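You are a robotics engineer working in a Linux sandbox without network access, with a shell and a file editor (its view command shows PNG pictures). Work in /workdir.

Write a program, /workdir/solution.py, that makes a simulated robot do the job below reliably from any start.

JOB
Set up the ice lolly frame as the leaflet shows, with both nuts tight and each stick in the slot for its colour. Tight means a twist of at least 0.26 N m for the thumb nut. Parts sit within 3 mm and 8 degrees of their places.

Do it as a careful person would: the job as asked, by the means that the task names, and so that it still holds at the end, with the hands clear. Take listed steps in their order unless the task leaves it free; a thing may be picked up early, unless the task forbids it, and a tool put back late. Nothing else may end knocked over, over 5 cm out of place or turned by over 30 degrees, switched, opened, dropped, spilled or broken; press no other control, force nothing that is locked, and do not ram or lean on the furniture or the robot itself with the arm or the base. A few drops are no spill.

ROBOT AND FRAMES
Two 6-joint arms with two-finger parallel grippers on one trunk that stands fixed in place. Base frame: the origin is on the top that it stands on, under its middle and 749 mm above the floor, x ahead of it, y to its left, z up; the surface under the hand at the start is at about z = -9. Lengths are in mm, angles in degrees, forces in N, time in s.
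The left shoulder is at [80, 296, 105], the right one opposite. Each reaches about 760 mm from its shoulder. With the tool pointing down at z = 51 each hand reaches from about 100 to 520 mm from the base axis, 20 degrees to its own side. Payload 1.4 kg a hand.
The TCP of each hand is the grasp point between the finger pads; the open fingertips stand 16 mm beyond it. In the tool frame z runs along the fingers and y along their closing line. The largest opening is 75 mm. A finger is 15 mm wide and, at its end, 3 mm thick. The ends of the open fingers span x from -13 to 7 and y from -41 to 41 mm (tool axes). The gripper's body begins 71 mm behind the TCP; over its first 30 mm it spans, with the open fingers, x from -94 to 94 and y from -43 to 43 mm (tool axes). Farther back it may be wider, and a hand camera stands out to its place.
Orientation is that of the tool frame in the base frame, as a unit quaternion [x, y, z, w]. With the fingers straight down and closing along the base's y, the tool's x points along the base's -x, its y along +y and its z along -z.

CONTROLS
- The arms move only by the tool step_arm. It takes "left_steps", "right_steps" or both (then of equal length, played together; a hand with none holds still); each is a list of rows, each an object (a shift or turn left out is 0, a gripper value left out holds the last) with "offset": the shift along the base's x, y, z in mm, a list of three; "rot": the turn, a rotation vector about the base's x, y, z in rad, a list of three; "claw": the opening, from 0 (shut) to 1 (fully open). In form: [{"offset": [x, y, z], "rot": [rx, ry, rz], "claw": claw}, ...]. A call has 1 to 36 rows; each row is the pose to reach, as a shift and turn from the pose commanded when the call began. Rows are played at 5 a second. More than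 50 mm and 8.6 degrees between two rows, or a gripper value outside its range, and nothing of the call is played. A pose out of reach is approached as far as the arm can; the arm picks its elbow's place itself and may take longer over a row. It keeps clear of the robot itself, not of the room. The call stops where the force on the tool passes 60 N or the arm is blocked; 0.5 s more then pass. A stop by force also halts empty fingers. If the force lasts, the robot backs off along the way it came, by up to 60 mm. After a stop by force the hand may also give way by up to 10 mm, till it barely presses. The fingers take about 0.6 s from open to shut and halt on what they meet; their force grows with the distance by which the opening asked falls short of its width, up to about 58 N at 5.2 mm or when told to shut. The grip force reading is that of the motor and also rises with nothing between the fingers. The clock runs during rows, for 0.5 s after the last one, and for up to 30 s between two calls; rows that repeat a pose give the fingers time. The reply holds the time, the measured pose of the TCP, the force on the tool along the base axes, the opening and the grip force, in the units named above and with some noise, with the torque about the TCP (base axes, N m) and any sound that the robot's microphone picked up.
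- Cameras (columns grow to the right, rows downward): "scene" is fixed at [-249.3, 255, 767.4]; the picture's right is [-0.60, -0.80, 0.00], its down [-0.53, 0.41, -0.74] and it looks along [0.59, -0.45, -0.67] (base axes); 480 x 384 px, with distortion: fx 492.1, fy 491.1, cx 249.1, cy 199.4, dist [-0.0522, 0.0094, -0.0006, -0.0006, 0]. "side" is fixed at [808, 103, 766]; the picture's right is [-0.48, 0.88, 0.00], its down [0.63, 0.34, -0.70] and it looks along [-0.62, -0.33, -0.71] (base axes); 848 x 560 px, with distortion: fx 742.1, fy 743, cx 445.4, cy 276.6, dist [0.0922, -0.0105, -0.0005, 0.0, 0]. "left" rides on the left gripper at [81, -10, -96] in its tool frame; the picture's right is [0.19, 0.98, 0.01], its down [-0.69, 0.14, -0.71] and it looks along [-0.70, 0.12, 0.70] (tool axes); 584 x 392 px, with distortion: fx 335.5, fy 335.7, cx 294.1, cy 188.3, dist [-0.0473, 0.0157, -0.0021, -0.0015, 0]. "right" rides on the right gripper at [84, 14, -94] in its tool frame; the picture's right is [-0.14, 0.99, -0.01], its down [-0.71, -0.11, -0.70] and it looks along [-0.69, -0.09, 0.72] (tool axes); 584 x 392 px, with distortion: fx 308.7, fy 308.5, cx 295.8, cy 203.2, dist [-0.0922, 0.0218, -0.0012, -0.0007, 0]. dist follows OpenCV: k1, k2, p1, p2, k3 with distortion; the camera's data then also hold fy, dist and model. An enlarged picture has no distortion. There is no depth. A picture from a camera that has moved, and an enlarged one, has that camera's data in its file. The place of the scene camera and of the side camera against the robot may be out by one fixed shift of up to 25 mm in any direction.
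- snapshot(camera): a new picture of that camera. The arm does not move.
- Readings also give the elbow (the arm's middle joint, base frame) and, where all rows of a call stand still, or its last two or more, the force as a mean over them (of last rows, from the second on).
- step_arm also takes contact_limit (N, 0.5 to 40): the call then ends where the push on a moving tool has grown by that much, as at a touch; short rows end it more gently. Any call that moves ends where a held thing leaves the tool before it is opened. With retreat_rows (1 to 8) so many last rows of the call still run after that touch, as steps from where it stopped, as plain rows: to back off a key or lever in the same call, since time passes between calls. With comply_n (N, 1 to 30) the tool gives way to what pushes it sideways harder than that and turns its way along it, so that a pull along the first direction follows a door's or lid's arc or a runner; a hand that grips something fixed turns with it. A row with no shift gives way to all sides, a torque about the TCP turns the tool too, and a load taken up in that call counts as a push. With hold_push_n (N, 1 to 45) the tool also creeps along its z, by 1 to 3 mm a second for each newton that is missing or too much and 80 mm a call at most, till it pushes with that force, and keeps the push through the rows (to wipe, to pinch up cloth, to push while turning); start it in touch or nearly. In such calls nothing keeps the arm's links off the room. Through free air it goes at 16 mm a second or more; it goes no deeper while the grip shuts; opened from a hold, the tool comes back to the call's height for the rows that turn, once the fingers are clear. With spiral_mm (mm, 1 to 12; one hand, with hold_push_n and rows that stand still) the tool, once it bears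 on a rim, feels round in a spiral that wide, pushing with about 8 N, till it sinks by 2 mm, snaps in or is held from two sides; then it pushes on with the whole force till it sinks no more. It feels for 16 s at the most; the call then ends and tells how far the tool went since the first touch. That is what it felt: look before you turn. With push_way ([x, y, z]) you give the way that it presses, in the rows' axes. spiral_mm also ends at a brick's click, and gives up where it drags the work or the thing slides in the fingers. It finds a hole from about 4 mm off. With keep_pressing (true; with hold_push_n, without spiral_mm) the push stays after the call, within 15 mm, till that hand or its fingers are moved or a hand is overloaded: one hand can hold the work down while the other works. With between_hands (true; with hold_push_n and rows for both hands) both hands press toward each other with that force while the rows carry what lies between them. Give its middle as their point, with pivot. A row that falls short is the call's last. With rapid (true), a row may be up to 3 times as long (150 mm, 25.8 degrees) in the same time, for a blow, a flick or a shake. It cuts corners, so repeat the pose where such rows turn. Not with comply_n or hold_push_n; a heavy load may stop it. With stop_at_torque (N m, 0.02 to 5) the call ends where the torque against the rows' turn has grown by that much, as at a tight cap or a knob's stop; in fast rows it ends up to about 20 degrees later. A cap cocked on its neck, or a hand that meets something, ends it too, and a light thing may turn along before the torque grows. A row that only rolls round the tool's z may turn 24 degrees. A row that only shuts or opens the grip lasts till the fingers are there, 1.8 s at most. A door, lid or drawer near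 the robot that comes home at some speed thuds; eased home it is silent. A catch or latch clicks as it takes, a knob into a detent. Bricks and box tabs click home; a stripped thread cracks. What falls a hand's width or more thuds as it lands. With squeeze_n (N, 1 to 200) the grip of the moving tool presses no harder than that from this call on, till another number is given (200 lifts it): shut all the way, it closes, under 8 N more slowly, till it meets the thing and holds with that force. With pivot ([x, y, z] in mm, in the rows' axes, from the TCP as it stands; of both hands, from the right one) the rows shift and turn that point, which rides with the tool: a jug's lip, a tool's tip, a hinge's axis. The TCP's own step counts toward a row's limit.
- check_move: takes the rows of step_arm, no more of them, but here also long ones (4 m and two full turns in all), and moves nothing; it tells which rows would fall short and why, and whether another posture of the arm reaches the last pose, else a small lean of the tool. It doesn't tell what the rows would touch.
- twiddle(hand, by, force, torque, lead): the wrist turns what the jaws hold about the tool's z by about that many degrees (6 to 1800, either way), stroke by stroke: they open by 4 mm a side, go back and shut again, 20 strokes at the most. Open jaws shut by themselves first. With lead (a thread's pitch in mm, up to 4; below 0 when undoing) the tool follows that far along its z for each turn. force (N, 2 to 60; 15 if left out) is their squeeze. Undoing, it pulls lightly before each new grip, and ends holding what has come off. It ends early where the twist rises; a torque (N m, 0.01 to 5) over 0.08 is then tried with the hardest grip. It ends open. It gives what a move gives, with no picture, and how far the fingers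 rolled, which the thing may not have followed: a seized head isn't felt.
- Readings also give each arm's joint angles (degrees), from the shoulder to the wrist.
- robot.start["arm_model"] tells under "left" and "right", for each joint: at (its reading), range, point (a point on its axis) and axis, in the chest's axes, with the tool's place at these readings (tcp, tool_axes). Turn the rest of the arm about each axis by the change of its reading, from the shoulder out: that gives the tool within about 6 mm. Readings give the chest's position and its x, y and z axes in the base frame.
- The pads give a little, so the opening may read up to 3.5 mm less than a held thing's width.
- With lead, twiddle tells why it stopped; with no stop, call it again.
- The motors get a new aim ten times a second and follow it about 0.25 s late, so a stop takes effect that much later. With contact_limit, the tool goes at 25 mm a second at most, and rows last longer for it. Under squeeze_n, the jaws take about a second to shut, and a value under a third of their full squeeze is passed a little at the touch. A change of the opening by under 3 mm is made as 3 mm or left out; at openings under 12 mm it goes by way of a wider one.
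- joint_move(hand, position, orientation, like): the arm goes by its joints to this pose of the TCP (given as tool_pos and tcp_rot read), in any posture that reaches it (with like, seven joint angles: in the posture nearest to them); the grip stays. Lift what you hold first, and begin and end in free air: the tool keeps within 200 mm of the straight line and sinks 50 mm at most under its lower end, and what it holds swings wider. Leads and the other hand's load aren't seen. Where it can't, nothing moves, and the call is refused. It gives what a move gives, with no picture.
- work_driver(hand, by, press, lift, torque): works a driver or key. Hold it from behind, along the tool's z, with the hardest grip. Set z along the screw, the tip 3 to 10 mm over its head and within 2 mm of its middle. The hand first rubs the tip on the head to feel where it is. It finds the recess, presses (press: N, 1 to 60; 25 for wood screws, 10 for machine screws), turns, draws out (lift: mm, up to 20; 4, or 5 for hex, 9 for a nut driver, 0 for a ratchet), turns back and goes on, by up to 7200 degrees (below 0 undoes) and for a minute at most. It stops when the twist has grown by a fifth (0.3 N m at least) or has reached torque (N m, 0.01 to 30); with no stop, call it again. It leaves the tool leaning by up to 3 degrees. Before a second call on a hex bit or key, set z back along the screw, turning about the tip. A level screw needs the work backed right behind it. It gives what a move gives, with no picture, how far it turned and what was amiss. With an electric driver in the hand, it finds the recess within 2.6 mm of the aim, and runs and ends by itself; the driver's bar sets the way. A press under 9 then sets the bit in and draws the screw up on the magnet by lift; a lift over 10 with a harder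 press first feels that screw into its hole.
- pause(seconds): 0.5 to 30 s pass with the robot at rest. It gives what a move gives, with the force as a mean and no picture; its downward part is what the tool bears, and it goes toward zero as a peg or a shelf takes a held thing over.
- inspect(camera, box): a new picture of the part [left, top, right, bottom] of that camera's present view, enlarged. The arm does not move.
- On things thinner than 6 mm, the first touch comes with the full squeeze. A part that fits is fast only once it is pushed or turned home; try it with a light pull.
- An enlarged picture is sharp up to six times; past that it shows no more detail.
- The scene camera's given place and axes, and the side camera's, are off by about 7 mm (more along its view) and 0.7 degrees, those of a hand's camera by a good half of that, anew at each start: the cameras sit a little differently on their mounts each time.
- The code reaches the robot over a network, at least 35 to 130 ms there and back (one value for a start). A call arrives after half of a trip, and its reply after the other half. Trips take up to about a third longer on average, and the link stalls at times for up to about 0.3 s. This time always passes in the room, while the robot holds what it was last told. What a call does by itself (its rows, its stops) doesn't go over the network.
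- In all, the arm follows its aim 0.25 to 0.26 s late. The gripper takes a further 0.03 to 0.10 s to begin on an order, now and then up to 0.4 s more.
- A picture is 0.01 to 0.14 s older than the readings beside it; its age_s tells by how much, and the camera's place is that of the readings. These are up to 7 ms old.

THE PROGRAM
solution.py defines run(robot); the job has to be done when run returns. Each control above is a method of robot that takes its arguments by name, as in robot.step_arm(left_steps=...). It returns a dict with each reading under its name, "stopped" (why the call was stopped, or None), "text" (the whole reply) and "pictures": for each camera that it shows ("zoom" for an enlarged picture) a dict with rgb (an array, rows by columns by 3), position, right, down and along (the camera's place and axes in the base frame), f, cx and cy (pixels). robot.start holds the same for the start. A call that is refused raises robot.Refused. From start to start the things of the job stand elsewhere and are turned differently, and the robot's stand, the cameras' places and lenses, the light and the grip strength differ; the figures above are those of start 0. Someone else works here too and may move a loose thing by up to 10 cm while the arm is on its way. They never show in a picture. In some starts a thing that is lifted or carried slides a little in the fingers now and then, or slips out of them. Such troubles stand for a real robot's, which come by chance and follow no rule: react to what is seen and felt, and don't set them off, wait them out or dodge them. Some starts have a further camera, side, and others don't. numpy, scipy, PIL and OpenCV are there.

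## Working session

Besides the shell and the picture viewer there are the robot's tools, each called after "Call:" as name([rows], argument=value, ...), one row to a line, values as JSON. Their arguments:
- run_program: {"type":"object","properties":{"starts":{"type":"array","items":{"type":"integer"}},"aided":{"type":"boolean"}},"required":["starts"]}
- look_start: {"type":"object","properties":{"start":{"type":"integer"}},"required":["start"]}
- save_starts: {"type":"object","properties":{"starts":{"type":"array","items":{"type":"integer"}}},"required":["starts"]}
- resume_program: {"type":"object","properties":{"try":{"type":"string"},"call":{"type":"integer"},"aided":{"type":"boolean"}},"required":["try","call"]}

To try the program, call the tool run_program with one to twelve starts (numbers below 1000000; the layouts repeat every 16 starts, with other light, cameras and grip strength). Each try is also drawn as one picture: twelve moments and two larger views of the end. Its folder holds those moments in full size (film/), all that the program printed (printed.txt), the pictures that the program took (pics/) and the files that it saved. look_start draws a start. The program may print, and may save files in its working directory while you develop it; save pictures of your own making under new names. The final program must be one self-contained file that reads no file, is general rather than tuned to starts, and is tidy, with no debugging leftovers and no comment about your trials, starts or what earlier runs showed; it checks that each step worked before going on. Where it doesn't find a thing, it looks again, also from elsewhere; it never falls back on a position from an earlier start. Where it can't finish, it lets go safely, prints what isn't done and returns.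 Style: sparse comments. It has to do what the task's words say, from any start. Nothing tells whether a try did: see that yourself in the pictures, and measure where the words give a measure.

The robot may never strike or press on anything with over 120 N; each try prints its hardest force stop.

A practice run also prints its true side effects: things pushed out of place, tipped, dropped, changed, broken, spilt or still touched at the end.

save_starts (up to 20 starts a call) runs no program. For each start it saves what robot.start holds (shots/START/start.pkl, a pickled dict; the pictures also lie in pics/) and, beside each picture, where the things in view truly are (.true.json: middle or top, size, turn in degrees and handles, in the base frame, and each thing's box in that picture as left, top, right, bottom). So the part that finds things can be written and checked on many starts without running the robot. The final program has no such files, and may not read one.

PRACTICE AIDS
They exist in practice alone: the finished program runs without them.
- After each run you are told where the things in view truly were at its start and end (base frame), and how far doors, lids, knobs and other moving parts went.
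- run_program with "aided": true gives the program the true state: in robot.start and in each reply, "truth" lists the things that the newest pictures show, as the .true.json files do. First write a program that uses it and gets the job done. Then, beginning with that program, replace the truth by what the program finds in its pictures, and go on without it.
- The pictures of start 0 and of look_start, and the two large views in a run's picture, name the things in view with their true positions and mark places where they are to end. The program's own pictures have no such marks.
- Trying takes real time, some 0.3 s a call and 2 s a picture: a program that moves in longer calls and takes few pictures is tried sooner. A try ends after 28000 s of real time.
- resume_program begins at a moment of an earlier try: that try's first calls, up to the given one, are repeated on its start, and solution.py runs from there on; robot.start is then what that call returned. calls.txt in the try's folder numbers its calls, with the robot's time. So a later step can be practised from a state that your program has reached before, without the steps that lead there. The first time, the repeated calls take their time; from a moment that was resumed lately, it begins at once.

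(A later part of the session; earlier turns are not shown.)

View /tmp/b.png

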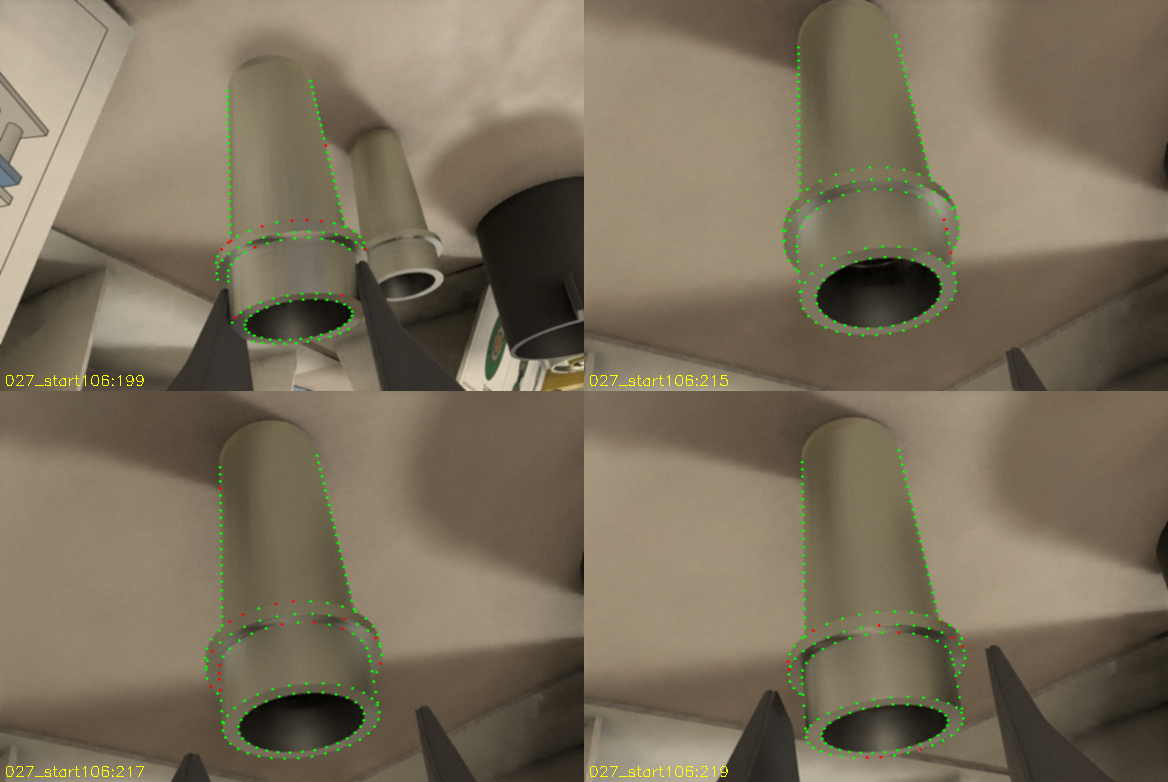

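```bash
cd /workdir && wc -l src/* && cat src/g_job.py
```

```text
  268 src/a_geom.py
  199 src/b_arm.py
  372 src/c_vision.py
  134 src/d_motion.py
  277 src/e_survey.py
  433 src/f_hand.py
  214 src/g_job.py
 1897 total


# ---------------------------------------------------------------- the job

# A part, its seat on the stand, and the height at which it enters that seat.
Step = namedtuple("Step", "kind colour x z entry")
Turn = namedtuple("Turn", "side torque ease")
# Torques in N m as read, with the wrist's own friction. The nut that gets down first tips the cover over the outer
# mould, so it is eased again and the two are tightened by turns.
TURNS = [Turn("right", 0.19, 135), Turn("left", 0.4, 0), Turn("right", 0.52, 0), Turn("left", 0.52, 0)]
ATTEMPTS = 8
HANDY = 0.2


def steps(colours):
    return [Step("rack", None, 0, RACK_Z, POST_TOP),
            *[Step("mould", None, x, MOULD_Z, RACK_Z + 10) for x in PLACES[::-1]],
            Step("cover", None, 0, COVER_Z, POST_TOP),
            *[Step("nut", None, x, NUT_Z, POST_TOP) for x in (-POST_X, POST_X)],
            *TURNS,
            *[Step("stick", colour, x, STICK_Z, COVER_TOP) for colour, x in zip(colours, PLACES)]]


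class Job:
    def __init__(self, robot):
        self.world, self.arms = World(), [Arm(robot, side) for side in ("left", "right")]
        self.mover = Mover(self.world, self.arms)
        self.survey, self.handler = Survey(self.world, self.mover), Handler(self.world, self.mover)
        self.arm, self.bench, self.missing, self.todo = self.arms[0], None, None, steps([None] * 6)
        DEBUG.update(world=self.world, arms=self.arms, mover=self.mover, job=self)  #D

    def prepare(self):
        if restore():  #D
            return  #D
        for arm in self.arms:
            self.mover.draw_back(arm)
        for tries_left in (2, 1, 0):
            try:
                self.arm = self.survey.explore()
                report()  #D
                self.bench = self.world.all("rack")[0].pose
                self.todo = steps(self.survey.read_leaflet(self.arm))
                return
            except Trouble:
                note("TROUBLE", sys.exc_info()[1])  #D
                if not tries_left:
                    raise
                self.survey.forget()

    def use(self, arm):
        self.mover.make_way(arm)
        self.arm = arm
        if not arm.calibrated:
            self.survey.calibrate(arm)

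    def favour(self, arm):
        return 1 if arm is self.arm else 0.15

    def seat(self, step):
        return frame(np.multiply((step.x, 0, step.z), self.world.scale))

    def benches(self, thing):
        """Free poses in which a part can be laid where the rack lay at first."""
        rests = self.world.rests(thing.kind)
        ways = [rests[0]] if thing.kind != "stick" else []
        if thing.kind in ("mould", "stick"):
            ways += list(spin(np.arange(0, 360, 45)) @ rests[thing.kind == "mould"])
        poses = np.array([self.bench @ frame((x, 0, 0)) @ way for x in (0, -110, 110) for way in ways])
        return poses[self.mover.gaps(carry(poses, self.mover.skin(thing)), 0, [thing]) > 5]

    def fetch(self, step, target, rise):
        """Takes up the handiest loose part for a step, by way of the table if no single grasp will do."""
        handler = self.handler
        loose = [t for t in self.world.all(step.kind) if not t.base and t.colour == step.colour]
        for tries_left in (2, 1, 0):
            options = []
            for thing, arm in product(loose, self.arms):
                merit, *way = handler.plan(arm, thing, thing.pose, target, rise)
                options.append((merit * self.favour(arm) * (1.2 - norm(thing.pose[:3, 3] - arm.points[0]) / 1500), arm, thing, *way))
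            note("STEP", step, [round(float(o[0]), 2) for o in options])  #D
            merit, arm, thing, grasp, placing = max(options, key=first)
            if step.kind in PLATES and merit < HANDY and tries_left and self.drag(thing, target, rise, 1.5 * merit):
                continue
            if merit:
                self.use(arm)
                if step.kind in PLATES:
                    handler.sight_posts(arm, up(rise) @ placing)
                return handler.pick(arm, thing, grasp)
            self.relay(thing, target, rise)
        raise Trouble(f"the {step.kind} cannot be taken up")

    def drag(self, thing, target, rise, least):
        """Slides a plate to where it is handier, if there is such a place."""
        handler = self.handler
        for arm in sorted(self.arms, key=self.favour, reverse=True):
            merit, *way = max((handler.plan_drag(arm, thing, *pinch, target, rise) for pinch in handler.pinches(thing)), key=first)
            if merit * self.favour(arm) > least:
                note("NUDGE", merit, untwist(inv(thing.pose) @ way[2]), way[0][:3, 3], way[1])  #D
                self.use(arm)
                handler.drag(arm, thing, *way)
                return True
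        return False

    def relay(self, thing, target, rise):
        options = [(0, None, None, None)]
        for pose in self.benches(thing):
            onward = max(self.handler.plan(arm, thing, pose, target, rise)[0] * self.favour(arm) for arm in self.arms)
            for arm in self.arms if onward else ():
                merit, grasp, _ = self.handler.plan(arm, thing, thing.pose, pose, 30)
                options.append((onward * merit * self.favour(arm), arm, grasp, pose))
        merit, arm, grasp, pose = max(options, key=first)
        if not merit:
            raise Hopeless(f"the {thing} cannot be taken up where it lies")
        note("RELAY", merit, untwist(pose))  #D
        self.use(arm)
        self.handler.pick(arm, thing, grasp)
        self.handler.set_down(arm, [pose])

    def install(self, step):
        handler, stand = self.handler, self.world.all("stand")[0]
        seat, entry = self.seat(step), (step.entry - step.z) * self.world.scale
        if not self.arm.held:
            self.fetch(step, stand.pose @ seat, entry + 10)
        arm, thing = self.arm, self.arm.held
        seat = handler.present(arm, seat, entry)
        handler.insert(arm, seat, entry)
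        if step.kind == "nut":
            handler.start_thread(arm)
        handler.let_go(arm, stand)
        if not self.survey.is_seated([arm.look(self.world.corners(thing))], thing, seat):
            raise Lost(thing)

    def turn(self, step):
        nut = (min if step.side == "left" else max)(self.world.all("nut"), key=lambda t: t.seat[0, 3])
        self.use(max(self.arms, key=lambda arm: self.handler.stroke(arm, nut)[0] ** 2 * self.favour(arm)))
        self.handler.screw(self.arm, nut, step.torque, step.ease)
        if step is TURNS[-1]:
            self.survey.measure_stand(self.arm)

    def withdraw(self):
        arm = self.arm
        if not arm.held and arm.squeezing:
            arm.jaws(arm.width + 13)
        height = min(arm.pose[2, 3] + (75 if arm.held else 45), 190)
        self.handler.lift(arm, max(height - arm.pose[2, 3], 1))
        if (rest := height - arm.pose[2, 3]) > 10:
            arm.run(arm.sweep(arm.aim, arm.aim - (0, rest / 6, 0, 0, 0, 0), 8))

    def put_back(self, arm):
        source, benches = arm.held.source, self.benches(arm.held)
        self.handler.set_down(arm, [source, *benches] if lean(source) < 3 else [*benches, source])

    def recover(self, step, attempt):
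        """Backs away and finds out how things stand; tells whether the step is done after all."""
        arm, stand = self.arm, self.world.all("stand")[0]
        self.withdraw()
        if arm.held and (self.missing is arm.held or attempt % (2 if arm.held.kind in PLATES else 3) == 0):
            self.missing = arm.held
            self.put_back(arm)
        handled = arm.gripped is not None
        if handled or self.missing is stand:
            self.survey.measure_stand(arm)
        thing, done = self.missing, False
        if thing and thing is not stand:
            if handled:
                last, thing.pose = thing.pose, stand.pose @ self.seat(step)
                if not (done := self.survey.is_seated(self.survey.close_views(arm, thing, 2), thing, self.seat(step))):
                    thing.pose = last
            if not done:
                self.survey.find_again(arm, thing)
        self.missing = None
        return done

    def do(self, step):
        checkpoint()  #D
        self.arm.gripped = None
        for attempt in range(ATTEMPTS):
            try:
                if attempt and self.recover(step, attempt):
                    return
                return self.turn(step) if step in TURNS else self.install(step)
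            except Trouble as trouble:
                note("TROUBLE", type(trouble).__name__, trouble)  #D
                if isinstance(trouble, Lost):
                    self.missing = trouble.thing
                if isinstance(trouble, Hopeless) or attempt == ATTEMPTS - 1:
                    raise

    def leave(self):
        """Lays down what is held and takes the hands clear."""
        for arm in self.arms:
            try:
                if arm is self.arm and self.todo and arm.calibrated:
                    self.withdraw()
                if arm.held:
                    self.put_back(arm)
                self.mover.park(arm)
            except Trouble as trouble:
                print(f"The {arm.side} arm is not parked: {trouble}.")


def run(robot):
    job = Job(robot)
    try:
        job.prepare()
        while job.todo:
            job.do(job.todo[0])
            job.todo.pop(0)
        print("The frame is set up.")
    except (Trouble, robot.Refused) as trouble:
        note(traceback.format_exc())  #D
        left = Counter("tightening of the nuts" if step in TURNS else step.kind for step in job.todo if step not in TURNS[:-1])
        print(f"Stopped: {trouble}. Not done: {', '.join(f'{name} ({count})' for name, count in left.items())}.")
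    job.leave()
```

```bash
cd /workdir && cat src/f_hand.py
```

```text
# ---------------------------------------------------------------- handling

DOWN = frame(turn=(0, 180, 0))
TIPS = [(-6, 0, 16), (7, 0, 16)]
# The least torque reading of a tight nut, in N m: 0.26 and the wrist's own friction.
LEAST_TORQUE = 0.36
# Width between the pads, turn of the closing line from the part's y, level that the fingertips stay above, squeeze,
# turns that leave the part the same, tilts of the hand about the closing line, play at the mouth of its seat.
Grip = namedtuple("Grip", "width turn level force turns tilts play")
LEANS = (0, 10, 20, 30, 40, 52, 64, 84, -10, -20, -30, -40, -52, -64, -84)
GRIPS = {
    "rack": Grip(48, 0, -0.3, 200, TWO_WAYS, (0, 10, 20, -10, -20), (0.7, 0.7)),
    "cover": Grip(48, 0, -0.3, 200, TWO_WAYS, (0, 10, 20, -10, -20), (0.7, 0.7)),
    "mould": Grip(33, 0, 63, 30, ANY_WAY, LEANS, (2, 2)),
    "nut": Grip(27, 0, 1.5, 30, ANY_WAY, (0, 10, 20, 30, -10, -20), (0.7, 0.7)),
    "stick": Grip(14, 90, 68, 25, TWO_WAYS, LEANS, (1.2, 2.8)),
}
# The wall between a plate's long edge and its holes, and by how much the fingers can be open wider than that.
WALLS = {"rack": (8.5, 12), "cover": (20.5, 3.4)}


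def spans(marks):
    """For each of the turns all round, how far the hand can go on clockwise."""
    return 10 * np.cumprod([np.roll(marks > 0, k) for k in range(23)], 0)[1:].sum(0)


def spiral(n):
    return spin(137 * n - 47)[:2, 0] * n ** 0.5


def directness(a, b):
    """For each pair of tool poses, how little the hand has to turn between them."""
    return (3 + 2 * a[..., :3, 1] @ b[..., :3, 1].T) / 5


class Handler:
    """Picks parts up and sets them down, looking at each stage."""

    def __init__(self, world, mover):
        self.world, self.mover = world, mover
        self.failed = []

    def grasps(self, kind, tilt):
        """The tool's poses in the part's frame."""
        grip = GRIPS[kind]
        tool = spin(grip.turn) @ DOWN @ frame(turn=(0, -tilt, 0)) @ up(-3 if kind == "stick" and tilt < 45 else -10)
        return spin(grip.turns) @ up(grip.level * self.world.scale + 1.4 - carry(tool, TIPS)[:, 2].min()) @ tool

    def opening(self, thing):
        return GRIPS[thing.kind].width * self.world.scale + 13

    def above_table(self, thing, tools):
        """The tool poses, raised a little where a fingertip would touch the table."""
        tips = [corner for side in (-1, 1) for corner in finger_corners(self.opening(thing), side, FINGER[:1])]
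        return up(np.clip(1.1 - carry(tools, tips)[..., 2].min(-1), 0, 5 if thing.kind in PLATES else 9)) @ tools

    def rate(self, arm, thing, tools, rise, opening=None):
        """How well the arm can come down to each tool pose from that far above; 0 if it cannot."""
        q, room = arm.solve(up(np.array([0, 0.25, 1]) * rise)[:, None] @ tools)
        room, marks = room.min(0), np.zeros(len(tools))
        balls = hand_balls(opening or self.opening(thing), arm.mount[:3, 3])
        if (able := room > 0.5).any():
            q = q[:, able].reshape(-1, 6)
            height, ahead = self.mover.headroom(arm, q, balls)
            gap = np.minimum(self.mover.clearance(arm, q, balls, [thing]), ahead) * (height > 0.4)
            marks[able] = (1 - np.exp(-room[able] / 5)) * (1 - np.exp(-(gap.reshape(3, -1).min(0) - 0.5).clip(0) / 5))
        for failed in self.failed:
            marks *= 1 - 0.95 * np.exp(-((untwist(inv(failed) @ tools) / 25) ** 2).sum(1))
        return marks

    def plan(self, arm, thing, source, target, rise):
        """The best way of taking a thing from one pose to another: its merit, the grasp, and the tool's last pose."""
        options = []
        for tilt in GRIPS[thing.kind].tilts:
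            grasps = self.grasps(thing.kind, tilt)
            tools = self.above_table(thing, source @ grasps)
            picks = self.rate(arm, thing, tools, 45)
            places = self.rate(arm, thing, target @ grasps, rise) if picks.any() else picks
            merits = np.outer(picks, places) * directness(tools, target @ grasps)
            merits *= 1 - abs(tilt) / (40 if thing.kind in PLATES else 130)
            pick, place = np.unravel_index(merits.argmax(), merits.shape)
            options.append((merits.max(), inv(source) @ tools[pick], target @ grasps[place]))
        return max(options, key=first)

    def pinches(self, thing):
        """Grasps by which a plate can be slid, with their opening: those across it, and those on the wall beside a hole."""
        scale, (wall, play) = self.world.scale, WALLS[thing.kind]
        across = [frame((x * scale, 0, 0)) @ self.grasps(thing.kind, tilt) for x in range(-140, 141, 35) for tilt in range(-45, 31, 15)]
        corner_first = spin(TWO_WAYS) @ DOWN @ frame(turn=(0, -30, 0)) @ frame((-3, 0, -13.7))
        beside = [frame(np.multiply((x, side * (24 - wall / 2), 10), scale)) @ corner_first for x in PLACES for side in (-1, 1)]
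        return [(inv(thing.pose) @ self.above_table(thing, thing.pose @ np.vstack(across)), self.opening(thing)),
                (np.vstack(beside), wall * scale + play)]

    def plan_drag(self, arm, thing, grasps, opening, target, rise):
        """The best way of sliding a plate to a handier pose: its merit, the grasp with its opening, and that pose."""
        marks = self.rate(arm, thing, thing.pose @ grasps, 45, opening) * grasps[:, 2, 2] ** 2 * (1 - abs(grasps[:, 0, 3]) / 400)
        best = np.argsort(-marks)[:16]
        options = [(0, None, opening, None)]
        for x, y, yaw in product((0, -50, 50), (-60, -35, -20, -10, 0, 10, 20, 35, 60), (0, -10, 10)) if marks.any() else ():
            poses = thing.pose @ twist(np.linspace(0, 1, 9)[:, None] * (x, y, 0, 0, 0, yaw))
            gaps = self.mover.gaps(carry(poses, self.mover.skin(thing)), 0, [thing])
            if gaps.min() > min(gaps[0] - 0.3, 6):
                onward = np.minimum(*(self.rate(arm, thing, poses[i] @ grasps[best], 40, opening) for i in (4, 8)))
                merits = marks[best] * onward ** 0.5
                if merits.max() > max(options, key=first)[0]:
                    merit = merits.max() * self.plan(arm, thing, poses[-1], target, rise)[0] * (1 - norm((x, y, 5 * yaw)) / 300)
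                    options.append((merit, grasps[best[merits.argmax()]], opening, poses[-1]))
        return max(options, key=first)

    def go(self, arm, tool, width=None):
        q, room = arm.solve(tool)
        if room < 0:
            raise Trouble(f"the {arm.side} arm does not reach")
        self.mover.travel(arm, q, width)

    def go_near(self, arm, tool, shifts, width=None):
        """Goes to a tool pose, drawn back toward the camera's side by the first of the shifts that is within reach."""
        tools = frame(np.outer(shifts, tool[:3, 0] * (1, 1, 0))) @ tool
        self.go(arm, tools[(arm.solve(tools)[1] > 0.4).argmax()], width)

    def lift(self, arm, height):
        """Raises the hand by that much, or as far as it goes."""
        start = arm.true_chain(arm.aim)[0]
        poses = between(start, up(height) @ start, 7)
        if (able := arm.solve(poses, np.tile(arm.aim, (len(poses), 1)))[1] > 0).any():
            arm.follow(poses[able])

    def sight(self, arm, thing):
        """Takes one more look at a loose part and corrects its place."""
        before, views = thing.pose, [arm.look(self.world.corners(thing))]
        if level(thing):
            quality = self.world.fit(views, thing, on_table(2.5, 1 if thing.kind in PLATES else 0.01, 0.6))
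        elif thing.kind == "stick" and lean(thing.pose) < 10:
            thing.pose = frame(before[:3, 3], (0, 0, heading(before[:3, 0])))
            quality = self.world.fit(views, thing, (2, 2, 0.1, 0.5, 1, 3), thing.pose @ up(60))
        else:
            quality = self.world.fit(views, thing, (2, 2, 0.5, 1, 1, 3), frame(self.world.middle(thing)))
        note("   sight", thing, quality, untwist(inv(before) @ thing.pose))  #D
        if quality < SEEN:
            truth(thing)  #D
            thing.pose = before
            raise Lost(thing)

    def check_hold(self, arm):
        """Measures how the held part lies in the hand: as it was gripped, or else as it has swivelled or slid."""
        thing, before, fits = arm.held, arm.held.seat, []
        pivot = frame((arm.pose @ up(10))[:3, 3], (0, 0, heading(arm.pose[:3, 1]) - 90))
        corners = self.world.corners(thing)
        view = arm.look(np.vstack([corners - 5, corners + 5]))
        cases = [(arm.gripped, 0, (1.2, 0.6, 0.4, 0.7, 3 if thing.kind in PLATES else 0.15, 0.7)),
                 (arm.gripped, 0.03, (1.2, 0.6, 0.4, 0.7, 4, 0.7)),
                 (before, 0.05, (0.4, 0.6, 6, 1.5, 12, 2))]
        for thing.seat, handicap, spread in cases:
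            fits.append((self.world.fit([view], thing, spread, pivot) - handicap, thing.seat, handicap))
        quality, thing.seat, slid = max(fits, key=first)
        note("   hold", thing, arm.width, np.array([f[0] for f in fits]), untwist(inv(pivot) @ thing.pose @ inv(arm.pose @ arm.gripped) @ pivot), "SLID" * bool(slid))  #D
        if quality < GLIMPSED:
            thing.seat = before
            raise Lost(thing)
        if slid:
            arm.gripped = thing.seat

    def grip(self, arm, thing, grasp, opening):
        note("pick", thing, arm.side, untwist(thing.pose), "tilt", lean(grasp @ DOWN))  #D
        tool = thing.pose @ grasp
        self.failed.append(tool)
        above = self.world.corners(thing)[:, 2].max() + 3 - carry(tool, TIPS)[:, 2].min()
        self.go(arm, up(max(above + 10, 45 + 30 * min(tool[2, 0], 0))) @ tool, opening)
        for height in (above, 0):
            self.sight(arm, thing)
            tool = up(height) @ self.above_table(thing, thing.pose @ grasp)
            arm.approach(tool)
        self.sight(arm, thing)
        tool, before = self.above_table(thing, thing.pose @ grasp), tool
        if norm((tool - before)[:3, 3]) > 3:
            raise Trouble(f"the {thing} has shifted")
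        arm.settle(tool, TIPS, 0.8, 4, 1.3 if thing.kind in PLATES else 0.4)
        if norm((tool - arm.pose)[:3, 3]) > 3:
            raise Trouble(f"the hand does not get to the {thing}")
        arm.jaws(0, GRIPS[thing.kind].force)
        note("   shut", arm.width, untwist(inv(thing.pose @ grasp) @ arm.pose), feel(arm))  #D
        if arm.width < 0.5 * (opening - 13):
            raise Lost(thing)
        self.failed.pop()
        arm.held, arm.held_width, thing.source = thing, arm.width, thing.pose
        thing.rest_on(arm)
        arm.gripped = thing.seat = frame((0, -carry(thing.seat, grasp[None, :3, 3])[0, 1], 0)) @ thing.seat

    def pick(self, arm, thing, grasp):
        self.grip(arm, thing, grasp, self.opening(thing))
        self.lift(arm, 45)
        self.check_hold(arm)

    def drag(self, arm, thing, grasp, opening, pose):
        self.grip(arm, thing, grasp, opening)
        arm.glide(up(0.7) @ pose @ inv(thing.seat), 4, contact_limit=1.5 * TOUCH)
        note("   dragged", untwist(inv(pose) @ thing.pose), feel(arm))  #D
        self.let_go(arm, None, opening)
        level(thing)

    def sight_stand(self, views, seat, yaw=0.02, alone=False):
        stand = self.world.all("stand")[0]
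        level(stand)
        before = stand.pose
        quality = self.world.fit(views, stand, (2, 2, 0.4, 0.02, 0.02, yaw), stand.pose @ seat, alone)
        note("   stand", quality, untwist(inv(before @ seat) @ stand.pose @ seat), stand.sd)  #D
        if quality < GLIMPSED:
            stand.pose = before
            if self.world.quality(views, stand) is not None:
                raise Lost(stand)

    def sight_posts(self, arm, hover):
        """Looks at both posts from where the hand is going to hold a plate over them."""
        stand, views = self.world.all("stand")[0], []
        near = np.sign(hover[:3, 0] @ stand.pose[:3, 0])
        for shifts, x in (((110, 95, 125, 80, 0), near * POST_X), ((0,), -near * POST_X)):
            self.go_near(arm, hover, shifts, 62)
            views.append(arm.look(carry(self.world.placing(stand), block(20, 34, 45, POST_TOP, x=x).corners)))
        self.sight_stand(views, up(POST_TOP), 0.3, alone=True)

    def present(self, arm, seat, entry):
        """Brings the held part over its seat, which it enters that far above; returns the seat as it is to be turned."""
        thing, stand = arm.held, self.world.all("stand")[0]
        seats = seat @ spin(GRIPS[thing.kind].turns)
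        tools = stand.pose @ seats @ inv(thing.seat)
        marks = self.rate(arm, thing, tools, entry + 10) * directness(arm.pose, tools)
        if thing.kind == "nut":
            marks *= np.minimum(spans(marks) + 10, 150) ** 2
        if not marks.any():
            raise Trouble(f"the {thing} cannot be set in as it is held")
        seat, hover = seats[marks.argmax()], up(entry + 10) @ tools[marks.argmax()]
        self.go_near(arm, hover, (60 * hover[2, 0] + 10, 10, 0) if thing.kind == "stick" else (0,))
        self.check_hold(arm)
        if thing.kind not in PLATES:
            self.sight_stand([arm.look(carry(stand.pose @ seat, block(35, 35, entry - 15, entry + 15).corners))], seat)
            arm.glide(stand.pose @ seat @ up(entry + 10) @ inv(thing.seat))
        return seat

    def ends(self, thing):
        return np.outer((-1, 1), (POST_X * self.world.scale * (thing.kind in PLATES), 0, 0))

    def enter(self, arm, mouth):
        """Feeds the held part a little way past the pose where it enters; tells whether it went."""
        thing, ends = arm.held, self.ends(arm.held)
        full = 12 if thing.kind in ("mould", "stick") else 6

        def feed(pose, depth):
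            arm.glide(pose @ up(-depth) @ inv(thing.seat), 1.5, contact_limit=TOUCH)
            self.check_hold(arm)
            note("   entered", carry(inv(mouth) @ thing.pose, ends).ravel(), feel(arm))  #D
            return carry(inv(mouth) @ thing.pose, ends)[:, 2] < 0.5 - 0.6 * depth

        arm.glide(mouth @ up(5) @ inv(thing.seat), 4)
        self.check_hold(arm)
        arm.glide(mouth @ up(2) @ inv(thing.seat), 2)
        arm.settle(mouth @ up(2) @ inv(thing.seat), carry(thing.seat, ends), 0.8 * min(GRIPS[thing.kind].play), 5)
        inside = feed(mouth, full)
        if inside.sum() == 1:
            # One post is in: swing the plate about it until the other hole drops over its post.
            end = ends[inside][0]
            hinge = mouth @ frame(carry(inv(mouth) @ thing.pose, [end])[0] * (1, 1, 0))
            for attempt in range(8):
                along, across = spiral(attempt) * (0.55, 0.8)
                swung = hinge @ spin(np.degrees(across / norm(2 * end))) @ frame((along, 0, 0) - end)
                raised = swung @ frame((0, 0, -1.5), (0, 1.4 * np.sign(end[0]), 0)) @ inv(thing.seat)
                arm.glide(raised, 1)
                arm.settle(raised, carry(thing.seat, [-end]), 0.6, 3)
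                if feed(swung, 3).all() and feed(swung, full).all():
                    return True
        return inside.all()

    def lower(self, arm, seat):
        """Lets the entered part down to its seat, wriggling it past what it catches on; tells whether it got there."""
        thing, stand = arm.held, self.world.all("stand")[0]
        if thing.kind in PLATES:
            stand.pose = stand.pose @ seat @ twist(untwist(inv(stand.pose @ seat) @ thing.pose) * (0.5, 0.5, 0, 0, 0, 0.5)) @ inv(seat)
        home = stand.pose @ seat
        for attempt in range(6):
            arm.glide(home @ up(-0.5) @ inv(thing.seat), 4, contact_limit=TOUCH + attempt)
            note("   down", untwist(inv(home) @ thing.pose), feel(arm))  #D
            if (inv(home) @ thing.pose)[2, 3] < min(1.5 + attempt, 3):
                return True
            self.check_hold(arm)
            caught, phase = carry(inv(home) @ thing.pose, self.ends(thing))[:, 2].max(), np.linspace(0, 1, 18)
            rounds = frame(spin(720 * phase + 137 * attempt)[:, :3, 0] * (1 + attempt / 4)) @ spin(0.1 * attempt * np.sin(9 * phase))
            arm.follow(home @ up(np.maximum(caught + 0.5 - 3.5 * phase, 0)) @ rounds @ inv(thing.seat), contact_limit=2 * TOUCH)
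        return False

    def insert(self, arm, seat, entry):
        """Tries the seat where it was seen, then in a spiral around that."""
        thing, stand = arm.held, self.world.all("stand")[0]
        for attempt in range(6):
            guess = seat @ frame((*spiral(attempt) * GRIPS[thing.kind].play, 0))
            note("  attempt", attempt)  #D
            if self.enter(arm, stand.pose @ guess @ up(entry)) and self.lower(arm, guess):
                return
            if thing.kind in PLATES and lean(DOWN @ thing.seat) > 7:
                break
        raise Trouble(f"the {thing} does not go in")

    def let_go(self, arm, base, opening=None):
        thing = arm.release(base)
        arm.jaws(opening or self.opening(thing))
        self.lift(arm, 40)

    def set_down(self, arm, poses):
        """Lays the held part down in the first of the poses that the hand can well reach."""
        thing = arm.held
        tools = np.vstack([pose @ spin(GRIPS[thing.kind].turns) for pose in poses]) @ inv(thing.seat)
        marks = self.rate(arm, thing, tools, 45) * directness(arm.pose, tools)
        tool = tools[(marks > 0.6 * marks.max()).argmax()]
        self.go(arm, up(45) @ tool)
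        arm.glide(up(-1) @ tool, 3, contact_limit=TOUCH)
        note("   set down", untwist(thing.pose), feel(arm))  #D
        self.let_go(arm, None)

    def wind(self, arm, centre, angle, **options):
        """Turns the hand clockwise about a post, following its thread; tells whether the torque stopped it."""
        angles = np.linspace(0, angle, int(abs(angle) / 8) + 2)[1:]
        helix = frame(centre) @ up(-angles / 360 * PITCH * self.world.scale) @ spin(-angles) @ frame(-centre)
        return arm.follow(helix @ arm.true_chain(arm.aim)[0], **options)

    def start_thread(self, arm):
        nut = arm.held
        centre = nut.pose[:3, 3]
        marks = self.rate(arm, nut, frame(centre) @ spin(ANY_WAY) @ frame(-centre) @ arm.pose, 5)
        self.wind(arm, centre, min(spans(marks)[0], 130), stop_at_torque=0.3)

    def stroke(self, arm, nut):
        """The longest clockwise stroke on a nut: its merit, its angle, and its first grasp in the room's axes."""
        options = []
        for tilt in GRIPS["nut"].tilts:
            grasps = up(3) @ self.grasps("nut", tilt)
            angles = spans(self.rate(arm, nut, frame(nut.pose[:3, 3]) @ grasps, 4))
            options.append((angles.max() * (1 - abs(tilt) / 130), angles.max(), grasps[angles.argmax()]))
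        return max(options, key=first)

    def stand_yaw(self, arm, nut):
        """How far the stand is seen to be turned about a nut. The loaded arm bends, so its place is not taken over."""
        stand, before = nut.base, nut.base.pose
        self.world.fit([arm.look()], stand, on_table(2, 3, 2), frame(nut.pose[:3, 3]))
        seen, stand.pose = stand.pose, before
        return untwist(inv(before) @ seen)[5]

    def tighten(self, arm, nut, torque, push, room):
        """Turns on in small steps, bearing down so that the stand stays. Returns the torque reached and what gave way."""
        arm.jaws(0)
        stand, axis, start = nut.base, frame(nut.pose[:3, 3]), arm.true_chain(arm.aim)[0]
        readings, means, yaws, depth, gave = [0], [0], [], 0, None
        for angle in np.arange(-3 * (push // 10), room, 3).clip(0):
            depth = np.clip(depth + np.clip((push - arm.force) / 4, -3, 4), 0, 18)
            arm.follow(np.array([axis @ up(-depth) @ spin(-angle) @ inv(axis) @ start] * 2))
            readings.append(arm.torque)
            means.append(max(np.mean(readings[-2:]), arm.torque / 1.25))
            if angle and torque > LEAST_TORQUE:
                yaws.append(self.stand_yaw(arm, nut))
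            note("   tighten", angle, depth, feel(arm), yaws[-1] if yaws else 0., (start - arm.pose)[2, 3])  #D
            if yaws and yaws[-1] < yaws[0] - 1.5:
                stand.pose, gave = axis @ spin(yaws[-1] - yaws[0]) @ inv(axis) @ stand.pose, stand
            elif (start - arm.pose)[2, 3] > 2 + push / 8 or len(means) - np.argmax(means) > 12:
                gave = arm
            if gave or means[-1] > torque or angle > 10 and max(readings[-2:]) < 0.14:
                break
        arm.run(np.linspace(arm.aim, arm.q, 4)[1:])
        note("   reached", max(means), "stand" if gave is stand else gave and "pads")  #D
        return max(means), gave

    def back_off(self, arm, nut, angle, turned, span):
        """Undoes the gripped nut by an angle, from where the hand stands in its stroke."""
        centre = nut.pose[:3, 3]
        while angle > 0:
            part = min(angle, span)
            if part > turned:
                arm.jaws(self.opening(nut))
                self.wind(arm, centre, part - turned)
                arm.jaws(0)
            self.wind(arm, centre, -part)
            angle, turned = angle - part, 0

    def screw(self, arm, nut, torque, ease):
        """Runs a nut down with a light grip, stroke by stroke, till it takes the torque; then eases it by an angle."""
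        _, span, grasp = self.stroke(arm, nut)
        if span < 50:
            raise Trouble("the nut cannot be turned where it stands")

        def turned():
            return (20 - heading((arm.pose @ inv(grasp))[:3, 0])) % 360 - 20

        grasps = spin(-np.arange(0, span, 10)) @ grasp
        best = self.rate(arm, nut, frame(nut.pose[:3, 3]) @ grasps, 25).argmax()
        self.go(arm, frame(nut.pose[:3, 3] + (0, 0, 25)) @ grasps[best], self.opening(nut))
        self.sight_nut(arm, nut, 3)
        arm.approach(frame(nut.pose[:3, 3]) @ grasps[best])
        stiff, enough, push = False, min(torque, LEAST_TORQUE + 0.08), 20 if torque > LEAST_TORQUE else 3
        for _ in range(3200 // (span - 15)):
            self.wind(arm, nut.pose[:3, 3], -turned())
            self.sight_nut(arm, nut, 1.5)
            centre, gap = nut.pose[:3, 3], nut.seat[2, 3] - COVER_TOP * self.world.scale
            arm.glide(frame(centre) @ grasp)
            arm.jaws(0, 20)
            if arm.width < 0.8 * GRIPS["nut"].width:
                raise Lost(nut.base)
            stiff = (stiff and gap < 1) or self.wind(arm, centre, span - 15, stop_at_torque=0.18) or arm.torque > 0.17
            note("   stroke", turned(), gap, stiff, arm.width, feel(arm))  #D
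            reached, gave = self.tighten(arm, nut, torque, push, span - turned()) if stiff else (0, None)
            tight = reached > (enough if gave else torque)
            if gave:
                enough = max(enough - 0.02, min(torque, LEAST_TORQUE))
                push = np.clip(push + (9 if gave is nut.base else -8), 3, 38)
            jammed, stiff = tight and gap > 3.5, stiff and turned() > span - 10
            nut.pose = nut.pose @ up(-turned() / 360 * PITCH)
            if tight:
                self.back_off(arm, nut, 200 if jammed else ease, turned(), span)
            arm.jaws(self.opening(nut))
            if tight and not jammed:
                self.wind(arm, centre, 10 * best - turned())
                return self.lift(arm, 30)
        raise Trouble("the nut does not get tight")

    def sight_nut(self, arm, nut, spread):
        """Corrects a nut's height on its post, and the stand's place by it."""
        stand, before = nut.base, nut.pose
        quality = self.world.fit([arm.look(self.world.corners(nut))], nut, on_table(spread, 0.01, 0.7))
        shift = frame((nut.pose - before)[:3, 3] * (1, 1, 0))
        note("   nut", quality, (nut.pose - before)[:3, 3])  #D
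        truth(self.world.all("cover")[0])  #D
        if quality < SEEN:
            nut.pose = before
            raise Lost(stand)
        nut.pose = inv(shift) @ nut.pose
        stand.pose = shift @ stand.pose
```

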